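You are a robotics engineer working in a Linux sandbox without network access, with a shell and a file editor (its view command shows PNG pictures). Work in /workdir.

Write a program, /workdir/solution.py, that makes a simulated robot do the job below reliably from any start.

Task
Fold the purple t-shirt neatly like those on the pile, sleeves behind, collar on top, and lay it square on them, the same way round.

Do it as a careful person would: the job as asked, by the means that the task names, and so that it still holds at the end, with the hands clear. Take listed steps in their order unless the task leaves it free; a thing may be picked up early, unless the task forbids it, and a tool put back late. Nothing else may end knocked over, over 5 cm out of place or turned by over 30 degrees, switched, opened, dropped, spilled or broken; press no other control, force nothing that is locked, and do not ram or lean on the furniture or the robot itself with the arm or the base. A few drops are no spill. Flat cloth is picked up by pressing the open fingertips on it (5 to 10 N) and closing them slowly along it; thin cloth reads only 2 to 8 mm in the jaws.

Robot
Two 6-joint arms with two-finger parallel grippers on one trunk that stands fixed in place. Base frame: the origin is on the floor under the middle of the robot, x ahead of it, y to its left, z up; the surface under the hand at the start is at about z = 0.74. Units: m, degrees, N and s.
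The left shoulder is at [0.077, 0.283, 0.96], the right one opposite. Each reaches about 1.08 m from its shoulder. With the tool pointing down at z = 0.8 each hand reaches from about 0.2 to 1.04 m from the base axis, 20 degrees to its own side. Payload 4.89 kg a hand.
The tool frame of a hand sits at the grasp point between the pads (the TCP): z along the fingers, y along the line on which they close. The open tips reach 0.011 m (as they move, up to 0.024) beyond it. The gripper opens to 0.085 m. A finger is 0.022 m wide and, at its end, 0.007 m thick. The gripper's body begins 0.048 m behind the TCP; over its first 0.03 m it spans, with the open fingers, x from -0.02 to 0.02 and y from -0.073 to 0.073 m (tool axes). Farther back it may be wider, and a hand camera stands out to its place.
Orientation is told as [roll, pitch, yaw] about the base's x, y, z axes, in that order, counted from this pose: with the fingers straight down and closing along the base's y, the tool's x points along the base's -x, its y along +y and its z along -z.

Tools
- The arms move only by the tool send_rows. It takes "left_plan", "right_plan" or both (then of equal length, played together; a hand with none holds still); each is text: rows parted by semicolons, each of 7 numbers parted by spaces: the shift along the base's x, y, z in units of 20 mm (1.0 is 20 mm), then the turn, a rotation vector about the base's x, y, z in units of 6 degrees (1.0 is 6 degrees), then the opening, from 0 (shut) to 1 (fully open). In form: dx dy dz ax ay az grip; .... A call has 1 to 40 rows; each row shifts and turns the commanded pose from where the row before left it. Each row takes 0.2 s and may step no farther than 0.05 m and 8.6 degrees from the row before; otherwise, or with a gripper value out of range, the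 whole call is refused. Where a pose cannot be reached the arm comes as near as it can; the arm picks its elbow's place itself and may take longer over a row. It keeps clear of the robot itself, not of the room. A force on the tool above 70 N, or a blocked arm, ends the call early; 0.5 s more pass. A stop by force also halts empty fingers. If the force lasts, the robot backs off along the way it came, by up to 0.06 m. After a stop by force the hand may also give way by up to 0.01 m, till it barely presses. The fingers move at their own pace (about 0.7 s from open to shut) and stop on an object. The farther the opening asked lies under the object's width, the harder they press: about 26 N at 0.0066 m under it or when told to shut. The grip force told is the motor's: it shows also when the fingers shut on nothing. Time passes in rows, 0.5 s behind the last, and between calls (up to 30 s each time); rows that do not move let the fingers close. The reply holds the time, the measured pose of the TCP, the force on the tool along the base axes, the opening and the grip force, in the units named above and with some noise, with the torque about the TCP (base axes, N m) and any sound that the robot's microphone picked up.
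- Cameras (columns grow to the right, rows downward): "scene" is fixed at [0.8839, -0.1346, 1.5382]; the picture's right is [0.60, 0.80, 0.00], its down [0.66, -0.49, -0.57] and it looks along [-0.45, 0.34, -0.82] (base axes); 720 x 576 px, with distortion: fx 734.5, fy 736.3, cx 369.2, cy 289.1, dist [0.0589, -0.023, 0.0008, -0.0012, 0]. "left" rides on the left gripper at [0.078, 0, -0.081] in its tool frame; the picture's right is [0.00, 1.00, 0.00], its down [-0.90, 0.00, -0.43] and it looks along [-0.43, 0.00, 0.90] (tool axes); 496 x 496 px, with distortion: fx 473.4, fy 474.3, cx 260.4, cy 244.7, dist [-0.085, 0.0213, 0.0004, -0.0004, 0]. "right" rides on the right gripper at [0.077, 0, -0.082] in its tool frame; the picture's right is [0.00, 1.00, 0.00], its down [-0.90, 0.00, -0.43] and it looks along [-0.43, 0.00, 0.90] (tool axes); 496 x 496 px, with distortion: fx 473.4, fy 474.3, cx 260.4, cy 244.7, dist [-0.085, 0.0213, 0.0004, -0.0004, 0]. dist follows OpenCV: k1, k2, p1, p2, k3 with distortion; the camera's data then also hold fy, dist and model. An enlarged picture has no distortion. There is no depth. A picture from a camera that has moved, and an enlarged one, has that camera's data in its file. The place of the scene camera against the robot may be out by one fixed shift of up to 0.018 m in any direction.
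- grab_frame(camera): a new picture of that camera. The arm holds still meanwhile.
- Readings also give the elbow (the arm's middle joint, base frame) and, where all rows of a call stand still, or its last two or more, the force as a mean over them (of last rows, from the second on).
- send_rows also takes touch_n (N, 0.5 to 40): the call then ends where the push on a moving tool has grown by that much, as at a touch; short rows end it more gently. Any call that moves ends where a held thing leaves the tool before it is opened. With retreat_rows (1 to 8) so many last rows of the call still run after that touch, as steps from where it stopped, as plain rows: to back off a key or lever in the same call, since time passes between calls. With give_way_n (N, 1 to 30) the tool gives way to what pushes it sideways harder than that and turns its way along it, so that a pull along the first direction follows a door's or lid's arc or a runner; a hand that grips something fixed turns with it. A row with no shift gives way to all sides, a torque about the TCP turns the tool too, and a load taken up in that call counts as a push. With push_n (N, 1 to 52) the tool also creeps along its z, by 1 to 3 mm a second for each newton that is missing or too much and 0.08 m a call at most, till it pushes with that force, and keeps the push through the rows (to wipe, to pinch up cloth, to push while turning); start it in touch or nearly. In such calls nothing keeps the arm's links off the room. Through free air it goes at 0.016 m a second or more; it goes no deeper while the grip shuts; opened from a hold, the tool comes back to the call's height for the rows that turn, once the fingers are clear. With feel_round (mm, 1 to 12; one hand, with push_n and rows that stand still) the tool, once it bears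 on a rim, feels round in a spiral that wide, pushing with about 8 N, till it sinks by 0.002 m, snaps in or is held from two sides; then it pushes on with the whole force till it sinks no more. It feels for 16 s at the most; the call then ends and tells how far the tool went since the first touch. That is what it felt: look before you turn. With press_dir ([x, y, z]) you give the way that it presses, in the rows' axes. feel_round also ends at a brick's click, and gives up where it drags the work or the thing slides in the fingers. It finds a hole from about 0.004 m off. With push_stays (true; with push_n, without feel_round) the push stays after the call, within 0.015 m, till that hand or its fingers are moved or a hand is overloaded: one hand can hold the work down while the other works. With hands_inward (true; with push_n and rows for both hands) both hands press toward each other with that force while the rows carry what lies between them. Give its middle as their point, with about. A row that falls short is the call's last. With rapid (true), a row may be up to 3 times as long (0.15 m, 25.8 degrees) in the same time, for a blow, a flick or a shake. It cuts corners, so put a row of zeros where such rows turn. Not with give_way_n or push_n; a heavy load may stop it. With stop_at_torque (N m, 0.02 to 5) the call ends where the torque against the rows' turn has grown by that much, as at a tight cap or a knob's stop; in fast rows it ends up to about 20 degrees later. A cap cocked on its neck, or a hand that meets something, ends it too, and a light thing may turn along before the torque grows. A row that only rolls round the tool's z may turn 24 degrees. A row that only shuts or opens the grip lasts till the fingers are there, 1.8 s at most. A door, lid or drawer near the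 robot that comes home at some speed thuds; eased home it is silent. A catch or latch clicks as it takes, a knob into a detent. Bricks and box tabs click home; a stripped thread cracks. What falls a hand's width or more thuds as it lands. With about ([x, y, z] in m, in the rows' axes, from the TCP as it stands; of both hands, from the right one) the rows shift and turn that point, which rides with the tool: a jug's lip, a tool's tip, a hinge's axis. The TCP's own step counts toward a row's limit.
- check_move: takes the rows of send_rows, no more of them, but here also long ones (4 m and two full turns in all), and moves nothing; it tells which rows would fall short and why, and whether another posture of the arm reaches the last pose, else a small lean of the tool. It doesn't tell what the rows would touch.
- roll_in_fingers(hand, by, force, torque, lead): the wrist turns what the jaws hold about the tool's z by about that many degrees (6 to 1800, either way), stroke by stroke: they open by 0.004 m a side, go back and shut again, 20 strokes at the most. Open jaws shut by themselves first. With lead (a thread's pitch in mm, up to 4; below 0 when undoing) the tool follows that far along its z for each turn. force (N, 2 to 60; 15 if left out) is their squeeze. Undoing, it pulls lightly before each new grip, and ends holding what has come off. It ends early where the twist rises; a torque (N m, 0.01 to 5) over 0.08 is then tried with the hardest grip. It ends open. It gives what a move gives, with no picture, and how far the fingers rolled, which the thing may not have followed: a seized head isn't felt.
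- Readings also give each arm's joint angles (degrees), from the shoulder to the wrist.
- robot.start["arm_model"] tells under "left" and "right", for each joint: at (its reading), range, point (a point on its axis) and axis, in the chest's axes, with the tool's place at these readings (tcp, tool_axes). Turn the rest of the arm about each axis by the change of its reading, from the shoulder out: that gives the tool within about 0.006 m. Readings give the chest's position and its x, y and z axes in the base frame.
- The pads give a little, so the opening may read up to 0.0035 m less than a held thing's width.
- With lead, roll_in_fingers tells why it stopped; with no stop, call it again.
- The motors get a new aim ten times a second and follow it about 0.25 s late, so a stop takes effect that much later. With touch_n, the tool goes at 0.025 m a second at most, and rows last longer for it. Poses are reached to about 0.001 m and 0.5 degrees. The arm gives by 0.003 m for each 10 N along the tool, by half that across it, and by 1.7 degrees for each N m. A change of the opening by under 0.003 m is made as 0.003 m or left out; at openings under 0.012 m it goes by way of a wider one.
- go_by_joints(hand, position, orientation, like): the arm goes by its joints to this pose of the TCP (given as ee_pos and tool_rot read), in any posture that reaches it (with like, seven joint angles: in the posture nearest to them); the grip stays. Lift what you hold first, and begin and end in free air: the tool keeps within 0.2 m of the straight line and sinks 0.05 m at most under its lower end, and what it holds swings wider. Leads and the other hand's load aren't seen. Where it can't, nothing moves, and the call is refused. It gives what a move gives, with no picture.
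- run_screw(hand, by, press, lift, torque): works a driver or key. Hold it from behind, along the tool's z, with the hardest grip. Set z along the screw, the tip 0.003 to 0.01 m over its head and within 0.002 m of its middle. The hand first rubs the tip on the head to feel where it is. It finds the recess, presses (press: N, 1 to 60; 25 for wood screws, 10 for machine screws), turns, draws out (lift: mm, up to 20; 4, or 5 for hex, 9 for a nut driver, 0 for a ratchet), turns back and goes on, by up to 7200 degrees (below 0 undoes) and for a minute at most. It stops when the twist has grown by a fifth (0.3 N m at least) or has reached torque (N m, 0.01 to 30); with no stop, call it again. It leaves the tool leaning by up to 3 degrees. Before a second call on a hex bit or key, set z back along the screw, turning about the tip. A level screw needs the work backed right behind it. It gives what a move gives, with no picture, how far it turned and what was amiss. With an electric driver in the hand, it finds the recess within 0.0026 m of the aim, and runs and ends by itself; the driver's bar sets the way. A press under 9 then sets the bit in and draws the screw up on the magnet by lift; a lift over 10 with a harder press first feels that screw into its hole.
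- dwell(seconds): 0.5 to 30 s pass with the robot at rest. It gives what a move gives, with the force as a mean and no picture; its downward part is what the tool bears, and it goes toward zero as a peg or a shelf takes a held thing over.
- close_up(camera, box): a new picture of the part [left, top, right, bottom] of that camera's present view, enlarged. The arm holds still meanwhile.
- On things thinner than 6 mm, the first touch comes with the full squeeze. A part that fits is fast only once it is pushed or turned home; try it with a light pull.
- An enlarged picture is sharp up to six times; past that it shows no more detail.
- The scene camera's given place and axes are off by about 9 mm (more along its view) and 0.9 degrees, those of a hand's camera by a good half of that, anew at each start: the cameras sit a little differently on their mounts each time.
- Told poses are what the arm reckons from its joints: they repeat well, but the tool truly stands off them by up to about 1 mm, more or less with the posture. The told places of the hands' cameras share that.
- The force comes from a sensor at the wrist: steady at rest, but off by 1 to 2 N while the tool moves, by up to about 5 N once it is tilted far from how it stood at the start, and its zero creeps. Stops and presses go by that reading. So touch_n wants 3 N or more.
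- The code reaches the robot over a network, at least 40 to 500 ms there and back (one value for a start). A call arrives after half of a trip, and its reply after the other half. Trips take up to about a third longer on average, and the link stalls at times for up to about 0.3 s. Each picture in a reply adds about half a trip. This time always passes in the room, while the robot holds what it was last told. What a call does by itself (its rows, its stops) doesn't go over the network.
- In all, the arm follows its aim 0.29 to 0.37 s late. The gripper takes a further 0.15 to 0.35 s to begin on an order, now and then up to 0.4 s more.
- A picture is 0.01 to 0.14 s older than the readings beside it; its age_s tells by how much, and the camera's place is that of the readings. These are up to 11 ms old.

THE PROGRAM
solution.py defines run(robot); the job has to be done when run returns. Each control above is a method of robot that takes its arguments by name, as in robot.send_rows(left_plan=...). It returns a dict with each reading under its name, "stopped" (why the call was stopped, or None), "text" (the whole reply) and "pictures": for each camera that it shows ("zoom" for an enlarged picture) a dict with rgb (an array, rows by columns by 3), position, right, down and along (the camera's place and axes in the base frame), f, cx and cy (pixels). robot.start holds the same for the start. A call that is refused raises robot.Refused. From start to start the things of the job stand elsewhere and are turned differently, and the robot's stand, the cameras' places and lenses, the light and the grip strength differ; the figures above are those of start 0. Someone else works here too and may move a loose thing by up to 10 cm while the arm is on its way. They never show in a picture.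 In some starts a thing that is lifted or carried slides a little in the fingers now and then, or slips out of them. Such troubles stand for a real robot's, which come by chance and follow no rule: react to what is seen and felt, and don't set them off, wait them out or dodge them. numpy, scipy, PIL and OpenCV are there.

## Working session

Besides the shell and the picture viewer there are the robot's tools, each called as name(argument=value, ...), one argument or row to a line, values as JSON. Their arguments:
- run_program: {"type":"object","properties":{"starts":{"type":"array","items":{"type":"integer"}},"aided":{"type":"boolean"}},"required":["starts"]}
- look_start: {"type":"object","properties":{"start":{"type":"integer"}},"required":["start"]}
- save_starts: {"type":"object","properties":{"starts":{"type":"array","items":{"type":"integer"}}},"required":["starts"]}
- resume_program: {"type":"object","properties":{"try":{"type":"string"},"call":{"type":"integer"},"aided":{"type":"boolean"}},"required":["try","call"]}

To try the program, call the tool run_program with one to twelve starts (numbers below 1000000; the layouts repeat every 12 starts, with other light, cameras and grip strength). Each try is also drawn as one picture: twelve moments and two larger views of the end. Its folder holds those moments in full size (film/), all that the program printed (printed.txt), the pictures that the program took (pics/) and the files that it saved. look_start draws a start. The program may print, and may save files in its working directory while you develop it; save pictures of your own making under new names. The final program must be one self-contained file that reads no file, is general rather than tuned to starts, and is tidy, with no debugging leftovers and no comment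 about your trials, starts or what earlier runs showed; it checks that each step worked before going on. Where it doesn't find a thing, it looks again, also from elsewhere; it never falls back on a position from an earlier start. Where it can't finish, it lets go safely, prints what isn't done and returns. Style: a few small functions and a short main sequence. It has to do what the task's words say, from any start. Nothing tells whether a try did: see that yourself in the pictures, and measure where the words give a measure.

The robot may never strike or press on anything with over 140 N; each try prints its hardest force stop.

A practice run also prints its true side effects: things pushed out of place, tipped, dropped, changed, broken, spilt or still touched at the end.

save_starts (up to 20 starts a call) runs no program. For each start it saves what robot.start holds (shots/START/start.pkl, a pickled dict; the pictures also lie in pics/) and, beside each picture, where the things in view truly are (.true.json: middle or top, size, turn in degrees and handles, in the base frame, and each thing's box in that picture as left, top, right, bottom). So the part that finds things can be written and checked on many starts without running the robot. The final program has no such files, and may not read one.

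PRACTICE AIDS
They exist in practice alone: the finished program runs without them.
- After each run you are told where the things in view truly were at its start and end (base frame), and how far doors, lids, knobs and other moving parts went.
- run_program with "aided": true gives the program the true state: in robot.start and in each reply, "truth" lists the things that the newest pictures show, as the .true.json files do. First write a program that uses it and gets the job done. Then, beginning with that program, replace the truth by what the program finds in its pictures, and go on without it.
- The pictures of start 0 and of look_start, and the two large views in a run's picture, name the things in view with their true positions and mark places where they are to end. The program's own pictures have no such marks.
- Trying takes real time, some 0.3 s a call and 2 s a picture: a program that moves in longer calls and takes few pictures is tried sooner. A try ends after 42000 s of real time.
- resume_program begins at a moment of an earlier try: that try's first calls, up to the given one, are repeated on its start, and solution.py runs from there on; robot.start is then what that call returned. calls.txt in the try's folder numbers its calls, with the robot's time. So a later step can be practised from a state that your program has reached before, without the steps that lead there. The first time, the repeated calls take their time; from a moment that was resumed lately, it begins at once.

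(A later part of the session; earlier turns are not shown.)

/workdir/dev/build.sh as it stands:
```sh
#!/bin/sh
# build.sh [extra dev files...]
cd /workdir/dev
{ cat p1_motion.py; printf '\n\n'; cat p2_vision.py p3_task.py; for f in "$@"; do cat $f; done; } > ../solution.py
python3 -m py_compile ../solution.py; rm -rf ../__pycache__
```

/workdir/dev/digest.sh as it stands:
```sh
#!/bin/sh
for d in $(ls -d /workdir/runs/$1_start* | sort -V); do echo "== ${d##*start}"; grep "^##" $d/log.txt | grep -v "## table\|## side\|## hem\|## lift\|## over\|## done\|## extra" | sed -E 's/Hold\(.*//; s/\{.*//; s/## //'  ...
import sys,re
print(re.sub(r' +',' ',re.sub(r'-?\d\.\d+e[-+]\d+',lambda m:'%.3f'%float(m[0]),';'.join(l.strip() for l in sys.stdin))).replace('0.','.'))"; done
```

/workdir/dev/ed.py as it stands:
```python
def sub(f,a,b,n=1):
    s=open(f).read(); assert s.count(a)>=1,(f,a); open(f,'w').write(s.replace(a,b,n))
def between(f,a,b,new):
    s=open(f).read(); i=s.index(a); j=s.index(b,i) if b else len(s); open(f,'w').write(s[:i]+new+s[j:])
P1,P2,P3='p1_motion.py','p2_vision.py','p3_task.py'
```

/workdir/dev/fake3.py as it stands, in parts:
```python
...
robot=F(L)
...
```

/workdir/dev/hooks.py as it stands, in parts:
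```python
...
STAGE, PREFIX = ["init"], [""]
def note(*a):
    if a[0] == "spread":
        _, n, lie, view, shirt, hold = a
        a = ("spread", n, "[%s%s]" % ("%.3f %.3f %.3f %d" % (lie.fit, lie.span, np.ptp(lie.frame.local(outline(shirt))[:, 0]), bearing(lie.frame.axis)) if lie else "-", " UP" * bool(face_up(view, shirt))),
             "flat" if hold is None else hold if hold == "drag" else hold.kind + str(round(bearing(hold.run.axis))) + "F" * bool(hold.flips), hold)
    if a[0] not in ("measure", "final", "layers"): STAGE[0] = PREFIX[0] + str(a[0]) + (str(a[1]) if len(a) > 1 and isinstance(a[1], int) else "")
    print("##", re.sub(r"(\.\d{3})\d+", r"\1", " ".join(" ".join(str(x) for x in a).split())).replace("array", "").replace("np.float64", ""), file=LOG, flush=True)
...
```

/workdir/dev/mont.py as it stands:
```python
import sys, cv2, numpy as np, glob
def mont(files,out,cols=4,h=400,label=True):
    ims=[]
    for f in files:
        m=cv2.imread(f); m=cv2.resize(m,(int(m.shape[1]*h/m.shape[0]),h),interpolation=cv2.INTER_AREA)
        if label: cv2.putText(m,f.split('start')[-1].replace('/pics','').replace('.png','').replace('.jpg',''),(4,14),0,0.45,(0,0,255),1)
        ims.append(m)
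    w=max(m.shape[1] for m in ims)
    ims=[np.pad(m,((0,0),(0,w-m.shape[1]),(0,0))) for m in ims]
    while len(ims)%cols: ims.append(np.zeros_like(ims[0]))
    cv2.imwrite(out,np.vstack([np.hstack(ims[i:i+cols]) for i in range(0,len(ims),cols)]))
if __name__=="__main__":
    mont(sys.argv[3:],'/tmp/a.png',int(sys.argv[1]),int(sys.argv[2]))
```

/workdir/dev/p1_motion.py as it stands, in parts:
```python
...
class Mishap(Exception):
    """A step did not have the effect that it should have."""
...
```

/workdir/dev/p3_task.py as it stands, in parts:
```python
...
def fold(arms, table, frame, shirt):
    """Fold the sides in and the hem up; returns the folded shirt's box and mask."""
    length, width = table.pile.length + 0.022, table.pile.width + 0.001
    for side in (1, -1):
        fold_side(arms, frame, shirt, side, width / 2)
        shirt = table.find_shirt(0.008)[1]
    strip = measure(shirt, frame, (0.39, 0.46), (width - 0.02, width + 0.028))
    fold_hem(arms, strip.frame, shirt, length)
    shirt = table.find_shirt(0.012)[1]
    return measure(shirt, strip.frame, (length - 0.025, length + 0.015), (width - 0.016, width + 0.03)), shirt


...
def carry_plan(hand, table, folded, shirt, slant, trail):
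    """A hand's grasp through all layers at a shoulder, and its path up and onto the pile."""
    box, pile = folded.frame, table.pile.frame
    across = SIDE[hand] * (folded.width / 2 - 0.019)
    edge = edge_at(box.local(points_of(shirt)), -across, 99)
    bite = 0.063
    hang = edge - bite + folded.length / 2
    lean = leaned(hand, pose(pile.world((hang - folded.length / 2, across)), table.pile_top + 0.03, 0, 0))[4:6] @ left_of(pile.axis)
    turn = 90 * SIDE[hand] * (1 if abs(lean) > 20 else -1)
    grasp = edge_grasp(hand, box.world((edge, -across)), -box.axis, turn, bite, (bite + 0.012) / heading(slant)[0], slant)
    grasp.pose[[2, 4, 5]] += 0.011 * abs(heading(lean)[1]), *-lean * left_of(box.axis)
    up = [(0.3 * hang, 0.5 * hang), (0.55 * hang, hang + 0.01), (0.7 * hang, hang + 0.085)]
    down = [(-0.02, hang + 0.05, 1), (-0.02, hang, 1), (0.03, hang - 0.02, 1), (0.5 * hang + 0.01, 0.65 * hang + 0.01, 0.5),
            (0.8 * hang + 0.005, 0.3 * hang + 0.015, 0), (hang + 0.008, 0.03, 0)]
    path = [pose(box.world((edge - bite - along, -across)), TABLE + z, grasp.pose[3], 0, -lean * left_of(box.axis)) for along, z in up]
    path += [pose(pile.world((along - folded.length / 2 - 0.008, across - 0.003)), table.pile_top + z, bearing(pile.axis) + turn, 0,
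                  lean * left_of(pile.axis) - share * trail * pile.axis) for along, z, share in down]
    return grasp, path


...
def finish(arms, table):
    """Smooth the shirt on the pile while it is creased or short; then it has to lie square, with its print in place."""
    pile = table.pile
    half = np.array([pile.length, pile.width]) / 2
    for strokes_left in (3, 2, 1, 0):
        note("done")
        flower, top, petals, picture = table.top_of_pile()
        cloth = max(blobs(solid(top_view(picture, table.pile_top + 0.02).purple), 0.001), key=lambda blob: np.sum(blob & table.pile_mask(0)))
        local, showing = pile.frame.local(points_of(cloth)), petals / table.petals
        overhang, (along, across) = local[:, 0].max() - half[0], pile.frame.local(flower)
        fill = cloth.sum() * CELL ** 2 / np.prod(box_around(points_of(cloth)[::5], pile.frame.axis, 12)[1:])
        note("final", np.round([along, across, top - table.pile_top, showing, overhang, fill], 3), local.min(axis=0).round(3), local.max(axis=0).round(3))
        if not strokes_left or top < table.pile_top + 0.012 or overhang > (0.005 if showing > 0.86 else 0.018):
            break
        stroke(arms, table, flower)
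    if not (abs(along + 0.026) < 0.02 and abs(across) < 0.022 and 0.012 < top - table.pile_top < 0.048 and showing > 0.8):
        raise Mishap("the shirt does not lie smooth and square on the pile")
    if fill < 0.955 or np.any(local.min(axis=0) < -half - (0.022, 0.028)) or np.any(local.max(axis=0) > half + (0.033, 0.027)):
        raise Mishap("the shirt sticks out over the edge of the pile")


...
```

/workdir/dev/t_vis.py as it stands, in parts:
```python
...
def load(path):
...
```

```bash
cd /workdir/dev; ./digest.sh 031 | cut -c1-900; python3 t_true.py 031
```

```text
== 288
spread 0 [-] tips58;mishap stopped in row 4 (left hand): the held thing left the tool; the commanded pose is now the measured one;spread 1 [-] tips58;spread 2 [.759 .259 .394 70] hem0;spread 3 [.924 .303 .449 180] flat None;measure [.421 .172 1.007 177.800] [.219 .002];measure [.222 .177 .978 178.300] [.115 .005];stack (26, 0);layers left 0 8.3;layers right 0 6.7;final [-.022 -.004 .039 .878 .014 .99 ] [-.104 -.092] [.12 .09]
== 289
spread 0 [-] tips58;spread 1 [.809 .269 .425 85] hem0;spread 2 [.904 .297 .437 180] flat None;measure [ .424 .168 .996 -178.400] [.217 .002];measure [ .212 .177 .981 171.515] [.109 .005];stack (26, 0);layers left 0 7.2;layers right 0 8.1;final [-.038 -.008 .039 .888 .007 .984] [-.107 -.098] [.112 .087]
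== 290
spread 0 [-] tips58;spread 1 [.807 .247 .409 80] hem0;spread 2 [.784 .258 .437 180] shoulders72;spread 3 [.751 .291 .346 75 UP] hem0F;mishap the cloth has slipped from the fingers;spread 4 [-] tips58;mishap the shirt did not come to lie flat
== 291
spread 0 [-] tips58;spread 1 [.834 .270 .404 80] hem0;spread 2 [.929 .314 .440 180] flat None;measure [ .426 .177 .993 -177.400] [.22 .005];measure [ .221 .183 .989 175.004] [.115 .005];stack (26, 0);layers left 0 6.7;layers right 0 8.4;final [-.038 -.003 .039 .838 -.001 1.002] [-.105 -.094] [.105 .093];final [-.033 -.003 .036 .903 .002 .999] [-.104 -.094] [.108 .094];final [-.027 -.003 .039 .887 .006 1.002] [-.103 -.095] [.112 .094]
== 292
spread 0 [-] tips58;spread 1 [.859 .268 .421 85] hem0;spread 2 [.914 .310 .452 180] flat None;measure [.430 .175 .993 178.300] [.221 .007];measure [.216 .178 .985 178.300] [.112 .01 ];stack (26, 0);layers left 0 7.6;layers right 0 7.6;final [-.037 -.005 .038 .837 .007 .993] [-.106 -.095] [.113 .089];final [-.031 -.004 .039 .864 .009 .994] [-.104 -.097] [.115 .089]
== 293
spread 0 [-] tips58;spread 1 [.823 .304 .415 85] hem0;spread 2 [.908 .265 .438 -175] shoulders72;spread 3 [.744 .244 .421 59 UP] hem0F;spread 4 [.868 .277 .444 -175] shoulders72;mishap the shirt did not come to lie flat
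== 294
spread 0 [-] tips58;spread 1 [.771 .247 .393 80] hem0;spread 2 [.899 .303 .436 175] flat None;measure [ .42 .185 .97 178.528] [ .217 -.006];measure [ .226 .186 .982 178.028] [ .118 -.004];stack (26, 0);layers left 0 8.8;layers right 0 6.0;final [-.029 -.007 .03 .877 .008 .989] [-.108 -.098] [.114 .098]
== 295
spread 0 [-] tips58;spread 1 [.802 .237 .410 80] hem0;spread 2 [.901 .312 .438 180] flat None;measure [ .423 .178 .999 177.673] [.219 . ];measure [ .224 .183 .982 177.173] [.117 .003];stack (26, 0);layers left 0 9.2;layers right 0 7.8;final [-.028 -.006 .036 .848 .005 .995] [-.104 -.098] [.111 .089];final [-.022 -.006 .034 .891 .016 .99 ] [-.104 -.099] [.122 .089]
== 296
spread 0 [-] tips58;spread 1 [.763 .272 .395 75] hem0;spread 2 [.923 .289 .448 -175] flat None;measure [ .417 .175 .995 -176.900] [.217 .005];measure [ .228 .176 .984 -175.448] [.118 .006];stack (26, 42);layers left 0 7.2;layers right 0 6.899;final [-.023 -.003 .044 .825 .004 .997] [-.114 -.096] [.11 .092];final [-.014 -.002 .04 .877 .014 .985] [-.111 -.097] [.12 .093]
== 297
spread 0 [-] tips58;spread 1 [.848 .301 .433 85] hem0;spread 2 [.917 .317 .433 180] flat None;measure [ .424 .188 .983 -177.651] [.202 .008];measure [ .224 .195 .967 -179.151] [.1 .01];stack (26, 0);layers left 0 8.0;layers right 0 7.6;final [-.036 .018 .026 .892 .006 .988] [-.106 -.103] [.112 .104]
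== 298
spread 0 [-] tips58;spread 1 [.824 .274 .418 85] hem0;spread 2 [.920 .296 .441 180] flat None;measure [ .429 .178 .981 -176.833] [.22 .002];measure [ .223 .181 .977 -178.333] [.116 .004];stack (26, 0);layers left 0 8.4;layers right 0 6.7;final [-.042 -.001 .04 .896 .003 .992] [-.111 -.095] [.109 .093];final [-.03 . .037 .897 .013 .989] [-.106 -.096] [.119 .093]
== 299
spread 0 [-] tips58;spread 1 [.844 .264 .419 85] hem0;spread 2 [.917 .282 .440 180] flat None;measure [ .431 .181 .993 -176.271] [.221 .006];measure [ .226 .187 .982 -179.771] [.117 .007];stack (26, 0);layers left 0 7.9;layers right 0 7.9;final [-.028 -.005 .036 .903 .011 .992] [-.103 -.106] [.117 .092]
288 L 222 table: neck-fold 212 neck-hem  28 | pile: neck-fold 200 neck-hem  14 | neck 101   2 mid  -7   4 near  -97  -86, -101  89 far 100  -82,  87  86 h 38 (39)
289 L 212 table: neck-fold 202 neck-hem  34 | pile: neck-fold 194 neck-hem  14 | neck  97  -7 mid -13  -3 near  -90  -89, -103  81 far 101  -78,  99  77 h 47 (49)
291 L 221 table: neck-fold 214 neck-hem  39 | pile: neck-fold 191 neck-hem  14 | neck  92   0 mid -10  -1 near  -94  -88, -104  88 far  96  -78, 102  80 h 43 (41)
292 L 216 table: neck-fold 210 neck-hem  27 | pile: neck-fold 201 neck-hem  10 | neck  97  -2 mid -12  -5 near -103  -84, -105  89 far  97  -78, 104  73 h 40 (45)
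294 L 226 table: neck-fold 224 neck-hem  45 | pile: neck-fold 203 neck-hem  23 | neck  96   2 mid -11   5 near -104  -91, -110  88 far  88  -83,  89  81 h 42 (42)
295 L 224 table: neck-fold 211 neck-hem  35 | pile: neck-fold 184 neck-hem  -2 | neck  82   4 mid  -9  -1 near -101  -90, -104  84 far  94  -84,  93  89 h 52 (43)
296 L 228 table: neck-fold 214 neck-hem  37 | pile: neck-fold 200 neck-hem  12 | neck  93   0 mid -16   1 near -101  -96, -114  88 far 102  -66,  75  84 h 44 (48)
297 L 224 table: neck-fold 220 neck-hem  55 | pile: neck-fold 196 neck-hem  19 | neck  96   1 mid -11  -4 near -103  -96,  -97 103 far  80  -95, 105  74 h 42 (37)
298 L 223 table: neck-fold 216 neck-hem  42 | pile: neck-fold 202 neck-hem  19 | neck  95  -3 mid -18   2 near -107  -80, -108  86 far  76  -82, 100  72 h 41 (53)
299 L 226 table: neck-fold 224 neck-hem  53 | pile: neck-fold 203 neck-hem  39 | neck 110  -4 mid  -6  -8 near  -91  -99,  -96  87 far  99  -84,  97  88 h 41 (48)
mean [222, 215, 39, 198, 16, 96, -1, -11, -1, -99, -90, -104, 88, 93, -81, 95, 80, 43, 45]
```

```bash
cd /workdir/dev; python3 t_stroke.py 031 288,289,291,292,294,295,296,297,298,299 0.36
```

```text
288 /v112_done neck [101.   2.] 9 hem [86. 87.] near [-101.  -97.] far [ 87. 100.] mid [-7.  4.] h 38
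289 /v101_done neck [97. -7.] 8 hem [89. 76.] near [-103.  -90.] far [ 99. 101.] mid [-13.  -3.] h 47
291 /v103_done neck [92.  0.] 24 hem [90. 67.] near [-104.  -94.] far [ 96. 102.] mid [-10.  -1.] h 43
291 /v117_done neck [100.   3.] 10 hem [90. 67.] near [-101.  -93.] far [ 98. 103.] mid [-8. -2.] h 39
292 /v103_done neck [97. -2.] 10 hem [91. 84.] near [-105. -103.] far [ 97. 104.] mid [-12.  -5.] h 40
292 /v110_done neck [100.  -3.] 6 hem [92. 84.] near [-103. -102.] far [ 86. 104.] mid [-10.  -5.] h 38
294 /v103_done neck [96.  2.] 5 hem [76. 70.] near [-110. -104.] far [88. 89.] mid [-11.   5.] h 42
295 /v103_done neck [82.  4.] 34 hem [89. 78.] near [-104. -101.] far [93. 94.] mid [-9. -1.] h 52
295 /v110_done neck [101.   5.] 13 hem [90. 79.] near [-100.  -99.] far [93. 96.] mid [-7. -1.] h 38
296 /v103_done neck [93. -0.] 9 hem [86. 76.] near [-114. -101.] far [ 75. 102.] mid [-16.   1.] h 44
296 /v110_done neck [100.  -0.] 1 hem [86. 76.] near [-108. -100.] far [ 83. 108.] mid [-10.   1.] h 36
297 /v103_done neck [96.  1.] 5 hem [98. 56.] near [-103.  -97.] far [ 80. 105.] mid [-11.  -4.] h 42
298 /v101_done neck [95. -3.] 9 hem [89. 63.] near [-108. -107.] far [ 76. 100.] mid [-18.   2.] h 41
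298 /v108_done neck [101.  -2.] 6 hem [89. 64.] near [-102. -102.] far [85. 96.] mid [-12.   2.] h 39
299 /v103_done neck [110.  -4.] 3 hem [90. 52.] near [-96. -91.] far [97. 99.] mid [-6. -8.] h 41
```

View /tmp/a.png

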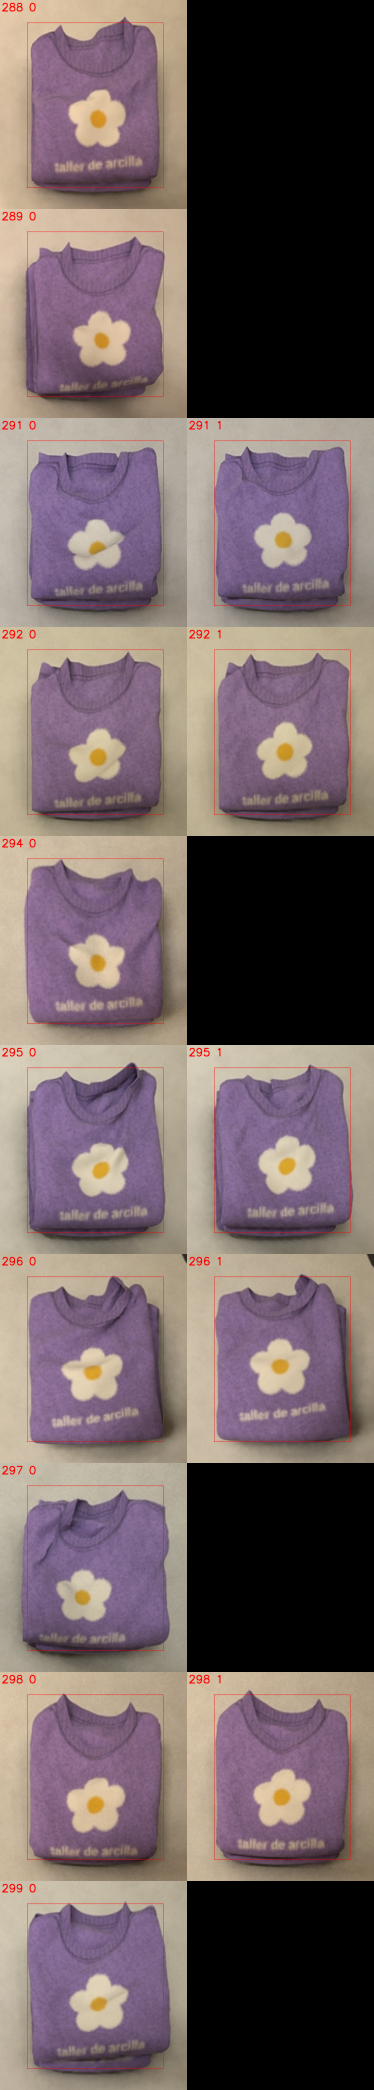

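```bash
cd /workdir/dev; grep -n "length, width = table.pile\|along = 2 \* (top" p3_task_v7.py p3_task_v8.py p3_task_v9.py p3_task.py; python3 - <<'EOF'
import re,glob,json,numpy as np
for run in ('022','023','029','031'):
  R=[]
  for d in sorted(glob.glob(f'/workdir/runs/{run}_start*')):
    L=open(d+'/log.txt').read()
    h=re.findall(r'## hem (.*)',L); a=sorted(glob.glob(d+'/v???_hem_left.json'))
    if not h or not a: continue
    n=[float(x) for x in re.findall(r'-?\d+\.\d*(?:e-?\d+)?',h[0])]
    t=[float(x) for x in re.findall(r'-?\d+\.\d*',[l for l in L.split('\n') if l.startswith('## table')][0])]
    top,low,high,hl,hr=n[:5]; gl=np.array(n[5:7]); gr=np.array(n[8:10]); o=np.array(n[11:13]); ax=np.array(n[13:15])
    A=[x for x in json.load(open(a[0]))['truth'] if x['name']=='purple t-shirt'][0]
    S=[x for x in json.load(open(sorted(glob.glob(d+'/v???_side-1_left.json'))[0]))['truth'] if x['name']=='purple t-shirt'][0]
    loc=lambda p:(np.array(p)[...,:2]-o)@ax
    m=float(re.findall(r'## measure \[(.*?)\]',L)[1].split()[0])
    r=1000*np.array([t[4],top,(hl+hr)/2,loc((gl+gr)/2),loc(S['neck']),loc(A['neck']),*loc(A['own_corners'][:2]),np.sort(loc(A['corners']))[:2].mean(),m]); R.append(r)
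    print(d[-3:],'pileL %d top %d hem %d goal %d | neck before %d after %d | hem after %d %d fold %d | L %d'%tuple(r.round()))
  print(run,np.mean(R,0).round())
EOF
```

```text
p3_task_v7.py:460:    along = 2 * (top - length) - (hem["left"] + hem["right"]) / 2 - 0.035
p3_task_v7.py:478:    length, width = table.pile.length + 0.027, table.pile.width + 0.001
p3_task_v8.py:466:    along = 2 * (top - length) - (hem["left"] + hem["right"]) / 2 - 0.035
p3_task_v8.py:484:    length, width = table.pile.length + 0.025, table.pile.width + 0.001
p3_task_v9.py:468:    along = 2 * (top - length) - (hem["left"] + hem["right"]) / 2 - 0.035
p3_task_v9.py:486:    length, width = table.pile.length + 0.027, table.pile.width + 0.001
p3_task.py:472:    along = 2 * (top - length) - (hem["left"] + hem["right"]) / 2 - 0.035
p3_task.py:490:    length, width = table.pile.length + 0.022, table.pile.width + 0.001
228 pileL 208 top 219 hem -212 goal 147 | neck before 214 after 209 | hem after 180 155 fold -11 | L 227
229 pileL 209 top 219 hem -212 goal 145 | neck before 217 after 215 | hem after 176 156 fold 2 | L 219
230 pileL 211 top 218 hem -212 goal 137 | neck before 212 after 207 | hem after 161 142 fold -16 | L 230
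231 pileL 211 top 217 hem -215 goal 139 | neck before 216 after 227 | hem after 181 167 fold 7 | L 227
232 pileL 212 top 218 hem -209 goal 131 | neck before 213 after 209 | hem after 158 144 fold -20 | L 236
233 pileL 213 top 217 hem -212 goal 131 | neck before 213 after 227 | hem after 165 175 fold 2 | L 229
234 pileL 212 top 218 hem -211 goal 134 | neck before 210 after 222 | hem after 167 168 fold 4 | L 225
235 pileL 211 top 220 hem -210 goal 139 | neck before 212 after 210 | hem after 167 168 fold -12 | L 229
236 pileL 212 top 215 hem -212 goal 130 | neck before 215 after 211 | hem after 152 153 fold -23 | L 237
238 pileL 212 top 219 hem -214 goal 138 | neck before 215 after 211 | hem after 164 137 fold -13 | L 229
239 pileL 212 top 215 hem -206 goal 121 | neck before 209 after 207 | hem after 154 141 fold -19 | L 236
022 [ 211.  218. -211.  136.  213.  214.  166.  155.   -9.  229.]
240 pileL 212 top 217 hem -209 goal 134 | neck before 210 after 211 | hem after 167 162 fold -12 | L 229
242 pileL 213 top 217 hem -212 goal 135 | neck before 207 after 205 | hem after 150 151 fold -19 | L 234
243 pileL 212 top 218 hem -214 goal 143 | neck before 214 after 218 | hem after 170 179 fold 7 | L 220
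244 pileL 212 top 216 hem -212 goal 135 | neck before 211 after 207 | hem after 172 165 fold -10 | L 227
245 pileL 212 top 216 hem -212 goal 136 | neck before 212 after 214 | hem after 174 183 fold -4 | L 226
246 pileL 212 top 215 hem -210 goal 132 | neck before 211 after 209 | hem after 161 141 fold -17 | L 229Traceback (most recent call last):
  File "<stdin>", line 12, in <module>
IndexError: list index out of range
```

```bash
cd /workdir/dev; cat > t_hem2.py <<'EOF'
import re,glob,json,sys,numpy as np
ALL=[]
for run in sys.argv[1].split(','):
  R=[]
  for d in sorted(glob.glob(f'/workdir/runs/{run}_start*')):
   try:
    L=open(d+'/log.txt').read()
    h=re.findall(r'## hem (.*)',L); a=sorted(glob.glob(d+'/v???_hem_left.json'))
    n=[float(x) for x in re.findall(r'-?\d+\.\d*(?:e-?\d+)?',h[0])]
    t=[float(x) for x in re.findall(r'-?\d+\.\d*',[l for l in L.split('\n') if l.startswith('## table')][0])]
    top,low,high,hl,hr=n[:5]; gl=np.array(n[5:7]); gr=np.array(n[8:10]); o=np.array(n[11:13]); ax=np.array(n[13:15])
    A=[x for x in json.load(open(a[0]))['truth'] if x['name']=='purple t-shirt'][0]
    S=[x for x in json.load(open(sorted(glob.glob(d+'/v???_side-1_*.json'))[0]))['truth'] if x['name']=='purple t-shirt'][0]
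    loc=lambda p:(np.array(p)[...,:2]-o)@ax
    m=float(re.findall(r'## measure \[(.*?)\]',L)[1].split()[0])
    r=1000*np.array([t[4],top,(hl+hr)/2,loc((gl+gr)/2),loc(S['neck']),loc(A['neck']),*loc(A['own_corners'][:2]),np.sort(loc(A['corners']))[:2].mean(),m]); R.append(r)
    if len(sys.argv)>2: print(d[-3:],'pileL %d top %d hem %d goal %d | neck before %d after %d | hem after %d %d fold %d | L %d'%tuple(r.round()))
   except IndexError: pass
  print(run,np.mean(R,0).round(), np.std(R,0).round())
EOF
python3 t_hem2.py 022,023; python3 t_hem2.py 029,031 v
```

```text
022 [ 211.  218. -211.  136.  213.  214.  166.  155.   -9.  229.] [ 1.  2.  3.  7.  2.  7.  9. 13. 10.  5.]
023 [ 212.  216. -211.  136.  211.  211.  167.  164.  -10.  228.] [ 0.  1.  2.  3.  2.  6.  9. 18.  9.  4.]
252 pileL 213 top 215 hem -205 goal 121 | neck before 205 after 202 | hem after 145 137 fold -28 | L 239
254 pileL 211 top 216 hem -212 goal 134 | neck before 211 after 227 | hem after 176 167 fold 2 | L 232
255 pileL 212 top 217 hem -214 goal 136 | neck before 213 after 217 | hem after 167 153 fold -11 | L 233
257 pileL 212 top 217 hem -211 goal 134 | neck before 208 after 203 | hem after 163 162 fold -20 | L 229
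259 pileL 212 top 219 hem -215 goal 140 | neck before 217 after 229 | hem after 167 127 fold -4 | L 235
263 pileL 211 top 216 hem -208 goal 130 | neck before 209 after 201 | hem after 124 147 fold -26 | L 239
265 pileL 211 top 219 hem -216 goal 142 | neck before 215 after 228 | hem after 170 153 fold 10 | L 229
281 pileL 212 top 215 hem -212 goal 130 | neck before 214 after 208 | hem after 148 133 fold -14 | L 229
029 [ 212.  217. -212.  133.  212.  214.  157.  148.  -11.  233.] [ 1.  1.  4.  6.  4. 11. 16. 13. 13.  4.]
288 pileL 212 top 218 hem -210 goal 145 | neck before 210 after 204 | hem after 174 178 fold -8 | L 222
289 pileL 208 top 215 hem -212 goal 147 | neck before 212 after 220 | hem after 188 181 fold 20 | L 212
291 pileL 211 top 218 hem -214 goal 148 | neck before 214 after 225 | hem after 189 180 fold 13 | L 221
292 pileL 211 top 221 hem -216 goal 158 | neck before 217 after 211 | hem after 191 178 fold 1 | L 216
294 pileL 210 top 216 hem -210 goal 142 | neck before 211 after 210 | hem after 166 166 fold -14 | L 226
295 pileL 212 top 216 hem -212 goal 142 | neck before 211 after 205 | hem after 177 164 fold -6 | L 224
296 pileL 212 top 216 hem -202 goal 132 | neck before 206 after 204 | hem after 169 164 fold -10 | L 228
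297 pileL 212 top 216 hem -211 goal 140 | neck before 216 after 214 | hem after 171 147 fold -6 | L 224
298 pileL 212 top 221 hem -216 goal 156 | neck before 213 after 206 | hem after 168 159 fold -11 | L 223
299 pileL 211 top 218 hem -216 goal 152 | neck before 218 after 214 | hem after 179 142 fold -10 | L 226
031 [ 211.  218. -212.  146.  213.  211.  177.  166.   -3.  222.] [ 1.  2.  4.  7.  3.  7.  9. 13. 10.  5.]
```

```bash
cd /workdir/dev; python3 show.py 031 spread0,spread1,spread2,spread3,mishap 288,290,293 620 0.42; grep -n "mishap\|missed" -B6 ../runs/031_start290/log.txt | cut -c1-250 | head -40
```

```text
75-## spread 3 [0.751 0.291 0.346 75 UP] hem0F Hold(kind='hem', places=([[0.472, 0.186], [0.730, 0.109]]), run=Frame(origin=([0.36, 0.13]), axis=([1., 0.])), flips=np.True_)
76-[75 send15 t=146.6 real=2072] l: [0.47, 0.178, 0.824] [0, 0, -16] F=[0.7, 1.4, 0.8] w=0.0378 r: [0.727, 0.1, 0.824] [-1, 0, -17] F=[-0.3, 0.0, -0.4] w=0.0384 
77-[76 send2 t=147.8 real=2085] l: [0.47, 0.177, 0.771] [0, 0, -16] F=[0.5, 0.3, 0.9] w=0.0381 r: [0.728, 0.101, 0.77] [0, 0, -17] F=[-0.3, 0.2, 0.6] w=0.0384 
78-[77 send17 t=152.0 real=2193] l: [0.474, 0.191, 0.767] [0, 0, -16] F=[0.1, -1.7, 7.4] w=0.0026 r: [0.733, 0.116, 0.766] [0, 0, -16] F=[-0.5, -1.7, 6.6] w=0.0067 
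79-[78 send13 t=155.5 real=2274] l: [0.479, 0.257, 1.211] [0, 0, -90] F=[-0.1, 0.5, -0.3] w=0.0026 r: [0.479, 0.002, 1.209] [0, 0, -90] F=[-0.2, 0.0, 0.1] w=0.0064 
80-[79 send2 t=157.8 real=2323] l: [0.48, 0.289, 1.212] [0, 0, -90] F=[0.5, 0.9, -0.4] w=0.0026 r: [0.479, -0.028, 1.212] [0, 0, -90] F=[0.0, 0.0, 0.4] w=0.0 stopped in row 2 (left hand): the force on the tool changed by as much as was asked; the com
81:## mishap the cloth has slipped from the fingers
82-[80 send13 t=161.9 real=2388] r: [0.42, -0.42, 1.154] [0, 0, 0] F=[0.1, 0.4, 0.5] w=0.0851 
83-[81 send25 t=167.7 real=2500] l: [0.779, 0.13, 0.794] [0, 0, 0] F=[0.4, 0.5, 0.2] w=0.0026 
84-[82 send3 t=169.8 real=2530] l: [0.779, 0.13, 0.813] [0, 0, 0] F=[-0.1, 0.1, -0.1] w=0.0422 r: [0.42, -0.42, 1.174] [0, 0, 0] F=[-0.1, 0.4, 0.0] w=0.0422 
85-[83 send15 t=173.6 real=2537] l: [0.419, 0.419, 1.154] [0, 0, 0] F=[0.0, -0.2, 0.0] w=0.0851 
86-[84 send2 t=175.5 real=2540] r: [0.42, -0.42, 1.155] [0, 0, 0] F=[-0.5, 0.0, 0.5] w=0.0851 
87-[85 send8 t=178.1 real=2545] l: [0.552, 0.129, 1.24] [0, 16, 0] F=[0.3, 0.9, 0.3] w=0.0851 r: [0.42, -0.42, 1.154] [0, 0, 0] F=[-0.2, 0.1, 0.3] w=0.0851 
88:[86 v086_mishap_left] {'own_corners': [[0.768, 0.112, 0.757], [0.635, 0.144, 0.742], [0.432, 0.15, 0.741], [0.493, 0.169, 0.77]], 'neck': [0.399, 0.196, 0.767], 'lies_open': 0.34, 'top_z': 0.798}
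--
92-[90 send17 t=188.5 real=2724] l: [0.453, 0.193, 0.769] [0, 0, 68] F=[0.7, 0.5, 8.0] w=0.007 r: [0.72, 0.08, 0.767] [0, 0, 68] F=[-1.8, 0.0, 8.3] w=0.0035 
93-[91 send13 t=191.9 real=2824] l: [0.332, 0.108, 1.212] [0, 0, 58] F=[0.9, -0.3, -0.5] w=0.0061 r: [0.564, -0.039, 1.211] [0, 0, 58] F=[-0.2, 0.0, -0.3] w=0.0032 
94-[92 send2 t=195.3 real=2916] l: [0.286, 0.136, 1.213] [0, 0, 58] F=[2.6, -0.1, -0.7] w=0.0067 r: [0.611, -0.067, 1.213] [0, 0, 58] F=[-2.1, 1.3, 0.0] w=0.0035 stopped in row 2 (right hand): the force on the tool changed by as much as was asked; th
95-[93 send21 t=200.3 real=3058] l: [0.505, 0.485, 0.776] [0, 0, 58] F=[1.9, -1.2, 1.3] w=0.0067 r: [0.818, 0.274, 0.771] [-10, -32, 61] F=[-3.0, 0.9, 1.0] w=0.0035 
96-[94 send6 t=202.3 real=3113] l: [0.474, 0.513, 0.816] [0, 0, 58] F=[0.8, -0.1, 0.3] w=0.0256 r: [0.857, 0.256, 0.81] [-13, -38, 63] F=[-1.1, 0.5, 0.6] w=0.0256 
97-[95 send3 t=203.9 real=3118] l: [0.474, 0.513, 0.935] [0, 0, 58] F=[0.3, 0.3, -0.1] w=0.0256 r: [0.855, 0.256, 0.929] [-14, -39, 63] F=[-1.1, 0.5, 0.8] w=0.0256 
98:## mishap the shirt did not come to lie flat
```

View /tmp/a.png

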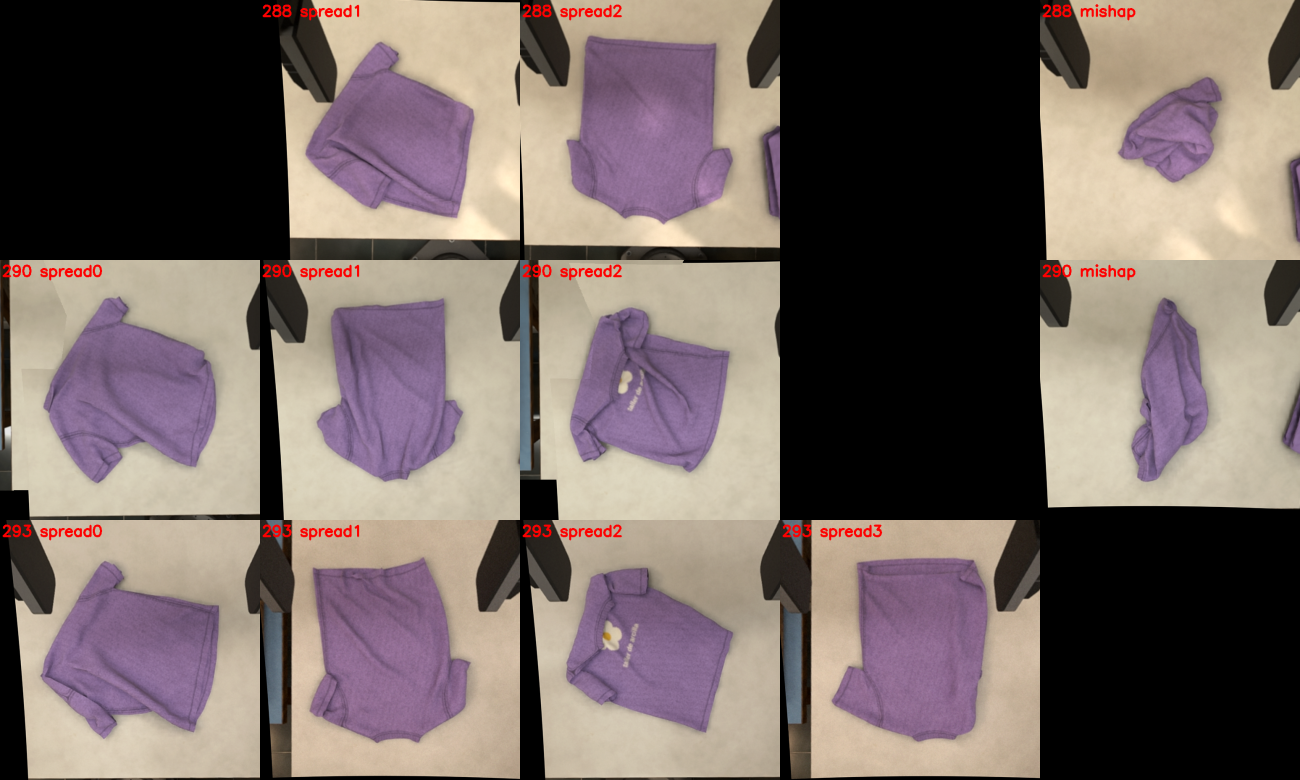

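```bash
cd /workdir/dev; grep -A9 "^## spread 1" ../runs/031_start293/log.txt | cut -c1-260; grep -A9 "^## spread 1" ../runs/031_start292/log.txt | cut -c1-260; python3 - <<'EOF'
import subprocess,shutil
for i,(r,k,s) in enumerate([('031','293','spread1'),('020','226','spread1'),('029','260','spread1'),('029','269','spread1'),('023','241','spread1'),('020','216','spread1'),('031','290','spread1'),('031','293','spread3')]):
    subprocess.run(['python3','show.py',r,s,k,'560','0.7']); shutil.copy('/tmp/a.png',f'/tmp/h{i}.png')
EOF
python3 mont.py 4 392 /tmp/h[0-7].png
```

```text
## spread 1 [0.823 0.304 0.415 85] hem0 Hold(kind='hem', places=([[ 0.698, -0.242], [ 0.421, -0.186]]), run=Frame(origin=([0.36 , 0.003]), axis=([1., 0.])), flips=np.False_)
[51 send18 t=91.0 real=867] l: [0.698, -0.241, 0.824] [1, -5, -102] F=[0.3, 0.8, -0.2] w=0.0382 r: [0.422, -0.187, 0.825] [0, 0, -101] F=[0.0, -0.6, 0.4] w=0.0382 
[52 send2 t=92.1 real=874] l: [0.699, -0.24, 0.773] [0, -4, -101] F=[0.4, -0.3, -0.6] w=0.0382 r: [0.422, -0.186, 0.77] [0, 0, -101] F=[-0.1, 0.2, 0.5] w=0.0382 
[53 send17 t=96.2 real=965] l: [0.698, -0.241, 0.767] [0, -4, -101] F=[-1.8, 1.4, 6.8] w=0.0025 r: [0.423, -0.186, 0.766] [0, 0, -100] F=[1.5, -0.7, 6.8] w=0.0065 
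[54 send18 t=100.8 real=1083] l: [0.48, 0.137, 1.209] [0, 0, 0] F=[0.2, -0.5, -0.5] w=0.0025 r: [0.478, -0.131, 1.211] [0, 0, 0] F=[-0.7, 0.3, 0.0] w=0.0025 
[55 send2 t=102.7 real=1154] l: [0.48, 0.156, 1.211] [0, 0, 0] F=[-0.1, -2.8, -0.1] w=0.0025 r: [0.479, -0.15, 1.212] [0, 0, 0] F=[-0.8, 3.5, -0.1] w=0.0025 stopped in row 1 (right hand): the force on the tool changed by as much as was asked; the commanded pos
[56 send18 t=107.1 real=1272] l: [0.82, 0.154, 0.776] [0, 0, 0] F=[-0.1, -3.3, -0.7] w=0.0025 r: [0.82, -0.149, 0.775] [0, 0, 0] F=[-1.0, 3.1, 0.1] w=0.0025 
[57 send6 t=109.0 real=1309] l: [0.827, 0.196, 0.815] [0, 0, 0] F=[-0.1, 0.5, -0.7] w=0.0256 r: [0.827, -0.19, 0.815] [0, 0, 0] F=[-0.4, 0.1, -0.1] w=0.0256 
[58 send3 t=110.3 real=1311] l: [0.827, 0.196, 0.935] [0, 0, 0] F=[0.1, -0.3, -0.3] w=0.0256 r: [0.827, -0.19, 0.934] [0, 0, 0] F=[-0.2, -0.3, -0.3] w=0.0256 
[59 send12 t=114.3 real=1320] l: [0.569, 0.011, 1.24] [-1, 15, 0] F=[0.1, -0.4, -0.3] w=0.085 r: [0.42, -0.42, 1.155] [0, 0, 0] F=[-0.3, 0.0, -0.5] w=0.0853 
## spread 1 [0.859 0.268 0.421 85] hem0 Hold(kind='hem', places=([[0.700, 0.057], [0.456, 0.090]]), run=Frame(origin=([0.36 , 0.121]), axis=([1., 0.])), flips=np.False_)
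[53 send14 t=89.0 real=880] l: [0.7, 0.056, 0.824] [0, 0, -97] F=[0.7, -0.8, 0.2] w=0.038 r: [0.455, 0.09, 0.824] [0, 0, -97] F=[-0.4, -0.9, 0.7] w=0.038 
[54 send2 t=90.3 real=894] l: [0.701, 0.057, 0.771] [0, 0, -98] F=[1.2, -0.2, 0.6] w=0.038 r: [0.457, 0.091, 0.771] [0, 0, -98] F=[-0.9, -0.4, 0.6] w=0.038 
[55 send17 t=94.5 real=999] l: [0.7, 0.057, 0.766] [0, 0, -97] F=[-2.3, -1.7, 7.2] w=0.0063 r: [0.458, 0.091, 0.766] [0, 1, -97] F=[2.5, -0.3, 8.1] w=0.0057 
[56 send18 t=98.8 real=1171] l: [0.48, 0.237, 1.21] [0, 0, 0] F=[1.2, -0.9, -0.2] w=0.0032 r: [0.478, 0.004, 1.21] [0, 0, 0] F=[-0.8, 0.2, 0.4] w=0.0032 
[57 send2 t=100.4 real=1223] l: [0.48, 0.25, 1.211] [0, 0, 0] F=[0.6, -4.1, -0.1] w=0.0032 r: [0.479, -0.008, 1.211] [0, 0, 0] F=[-0.9, 1.9, -0.3] w=0.0032 stopped in row 1 (right hand): the force on the tool changed by as much as was asked; the commanded pose
[58 send18 t=104.7 real=1355] l: [0.82, 0.249, 0.776] [0, 0, 0] F=[-0.4, -3.5, 0.7] w=0.0032 r: [0.82, -0.007, 0.775] [0, 0, 0] F=[-0.7, 1.9, -0.4] w=0.0032 
[59 send6 t=106.6 real=1399] l: [0.827, 0.291, 0.814] [0, 0, 0] F=[1.1, -0.5, 0.3] w=0.0252 r: [0.827, -0.048, 0.814] [0, 0, 0] F=[-0.1, 0.1, 0.2] w=0.0256 
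[60 send3 t=108.0 real=1426] l: [0.828, 0.29, 0.935] [0, 0, 0] F=[0.2, -1.0, 0.0] w=0.0252 r: [0.827, -0.048, 0.934] [0, 0, 0] F=[-1.0, -1.0, -0.1] w=0.0252 
[61 send13 t=112.2 real=1436] l: [0.573, 0.122, 1.241] [0, 16, 0] F=[0.3, -1.4, 0.9] w=0.0853 r: [0.42, -0.419, 1.154] [0, 0, 0] F=[-0.6, 0.1, 0.5] w=0.0848 
```

View /tmp/a.png

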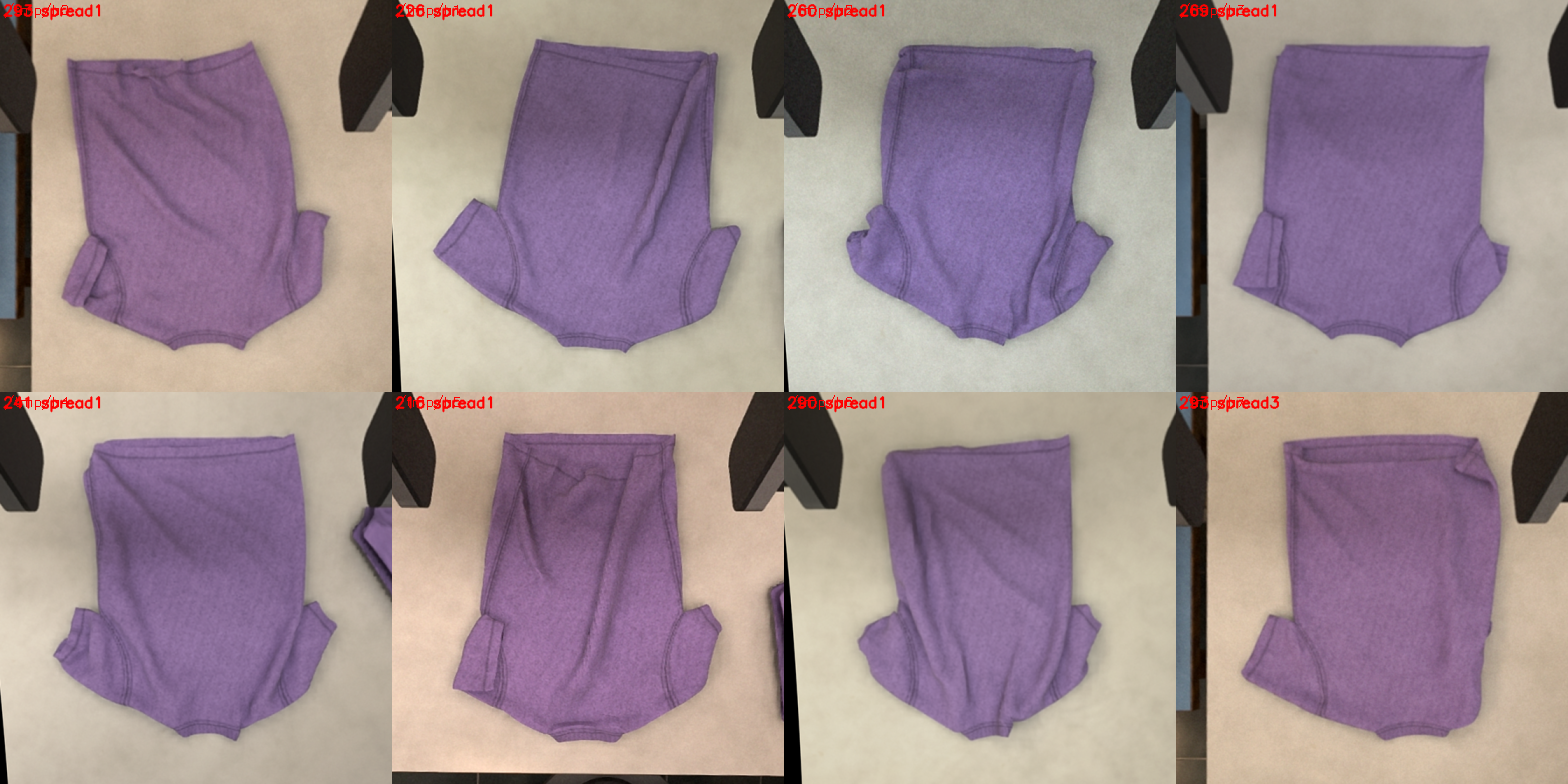

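```bash
cd /workdir/dev; python3 - <<'EOF'
from ed import *
sub(P3,"table.pile.length + 0.022","table.pile.length + 0.027")
sub(P3,"(length - 0.025, length + 0.015), (width - 0.016","(length - 0.027, length + 0.012), (width - 0.016")
sub(P3,'''    along = 2 * (top - length) - (hem["left"] + hem["right"]) / 2 - 0.035
''','''    along = 2 * (top - length) - (hem["left"] + hem["right"]) / 2 - 0.035
    along = max(along, top - 0.083)     # the hem has to be within the bite of the fingers that lift the shoulders
''')
sub(P3,"along - folded.length / 2 - 0.008, across - 0.003","along - folded.length / 2 - 0.012, across - 0.002")
sub(P3,"overhang > (0.005 if showing","overhang > (0.007 if showing")
EOF
cat > var10.py <<'EOF'


TRIES, ROUNDS = 3, 15
_finish, _count = finish, [0]
def finish(arms, table):
    _count[0] += 1
    try:
        _finish(arms, table)
    except Mishap as m:
        note("verdict", "BAD", m)
        if _count[0] == 1: PREFIX[0] = "r"; raise
        return
    note("verdict", "GOOD")
    if _count[0] == 1:
        PREFIX[0] = "r"
        raise Mishap("forced")
_spread = spread
def spread(arms, table, rounds):
    if time.time() - arms.robot.t0 > 13000: raise Mishap("time")
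    return _spread(arms, table, (r for r in rounds if time.time() - arms.robot.t0 < 13500))
EOF
./build.sh hooks.py var10.py; for L in 0; do timeout 280 python3 fake3.py $L | cut -c1-170 | tail -8; done; grep -h "real=" ../runs/031_start*/log.txt | sed -E 's/.*real=([0-9]+).*/\1/' | sort -n | tail -1; head -5 ../runs/031_start288/calls.txt; ls ../runs/031_start288 ../runs/031_start288/pics | head -30
```

```text
## offpile 11
## offpile 12
## offpile 13
## offpile 14
## mishap the shirt did not come to lie flat
## mishap the shirt did not come to lie flat
[353 send2 t=599.1 real=17] r: [0.42, -0
Not done: the shirt does not lie neatly folded on the pile (the shirt did not come to lie flat).
3606
1 2.2 s send_rows
2 2.4 s grab_frame
3 4.3 s send_rows
4 4.5 s grab_frame
5 7.8 s send_rows
../runs/031_start288:
calls.txt
film
film.png
log.txt
pics
printed.txt
solution.py
v002_init_left.json
v002_init_left.png
v004_init_right.json
v004_init_right.png
v006_init_left.json
v006_init_left.png
v008_init_left.json
v008_init_left.png
v010_init_left.json
v010_init_left.png
v012_init_left.json
v012_init_left.png
v014_init_left.json
v014_init_left.png
v016_init_left.json
v016_init_left.png
v018_init_right.json
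v018_init_right.png
v020_init_right.json
v020_init_right.png
v022_init_right.json
v022_init_right.png
```

```bash
cd /workdir/runs; for r in 029 031; do for d in ${r}_start*; do echo "$d first $(date -r $d/v002_init_left.png +%H:%M) log $(date -r $d/log.txt +%H:%M) film $(date -r $d/film.png +%H:%M) real $(grep -o 'real=[0-9]*' $d/log.txt | tail -1)"; done; done; ls 031_start288/pics | head -8; ls 031_start288/pics | wc -l; ls 031_start288/film
```

```text
029_start252 first 07:41 log 08:37 film 00:00 real real=3391
029_start253 first 07:41 log 08:08 film 00:00 real real=1657
029_start254 first 07:41 log 08:34 film 00:00 real real=3212
029_start255 first 07:40 log 08:37 film 00:00 real real=3383
029_start257 first 07:40 log 08:32 film 00:00 real real=3100
029_start259 first 07:41 log 08:32 film 00:00 real real=3060
029_start260 first 07:41 log 08:30 film 00:00 real real=2968
029_start261 first 07:40 log 08:39 film 00:00 real real=3514
029_start263 first 07:40 log 08:32 film 00:00 real real=3075
029_start265 first 07:40 log 08:40 film 00:00 real real=3614
029_start269 first 07:41 log 08:33 film 00:00 real real=3133
029_start281 first 07:40 log 08:32 film 00:00 real real=3094
031_start288 first 09:15 log 10:15 film 00:00 real real=3606
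031_start289 first 09:15 log 10:13 film 00:00 real real=3455
031_start290 first 09:15 log 10:07 film 00:00 real real=3151
031_start291 first 09:15 log 10:12 film 00:00 real real=3435
031_start292 first 09:15 log 10:13 film 00:00 real real=3484
031_start293 first 09:15 log 10:02 film 00:00 real real=2846
031_start294 first 09:15 log 10:10 film 00:00 real real=3310
031_start295 first 09:15 log 10:13 film 00:00 real real=3481
031_start296 first 09:15 log 10:10 film 00:00 real real=3283
031_start297 first 09:15 log 10:11 film 00:00 real real=3405
031_start298 first 09:15 log 10:09 film 00:00 real real=3206
031_start299 first 09:15 log 10:05 film 00:00 real real=3008
000_left.json
000_left.png
000_right.json
000_right.png
000_scene.json
000_scene.png
002_left.json
002_left.png
66
00_0s.png
01_20s.png
02_41s.png
03_52s.png
04_69s.png
05_90s.png
06_109s.png
07_134s.png
08_161s.png
09_184s.png
10_220s.png
11_256s.png
```

```bash
cd /workdir/dev; sed -i 's/> 13000/> 9500/; s/< 13500/< 10000/; s/TRIES, ROUNDS = 3, 15/TRIES, ROUNDS = 3, 18/' var10.py; ./build.sh hooks.py var10.py
```

```text
(no output)
```

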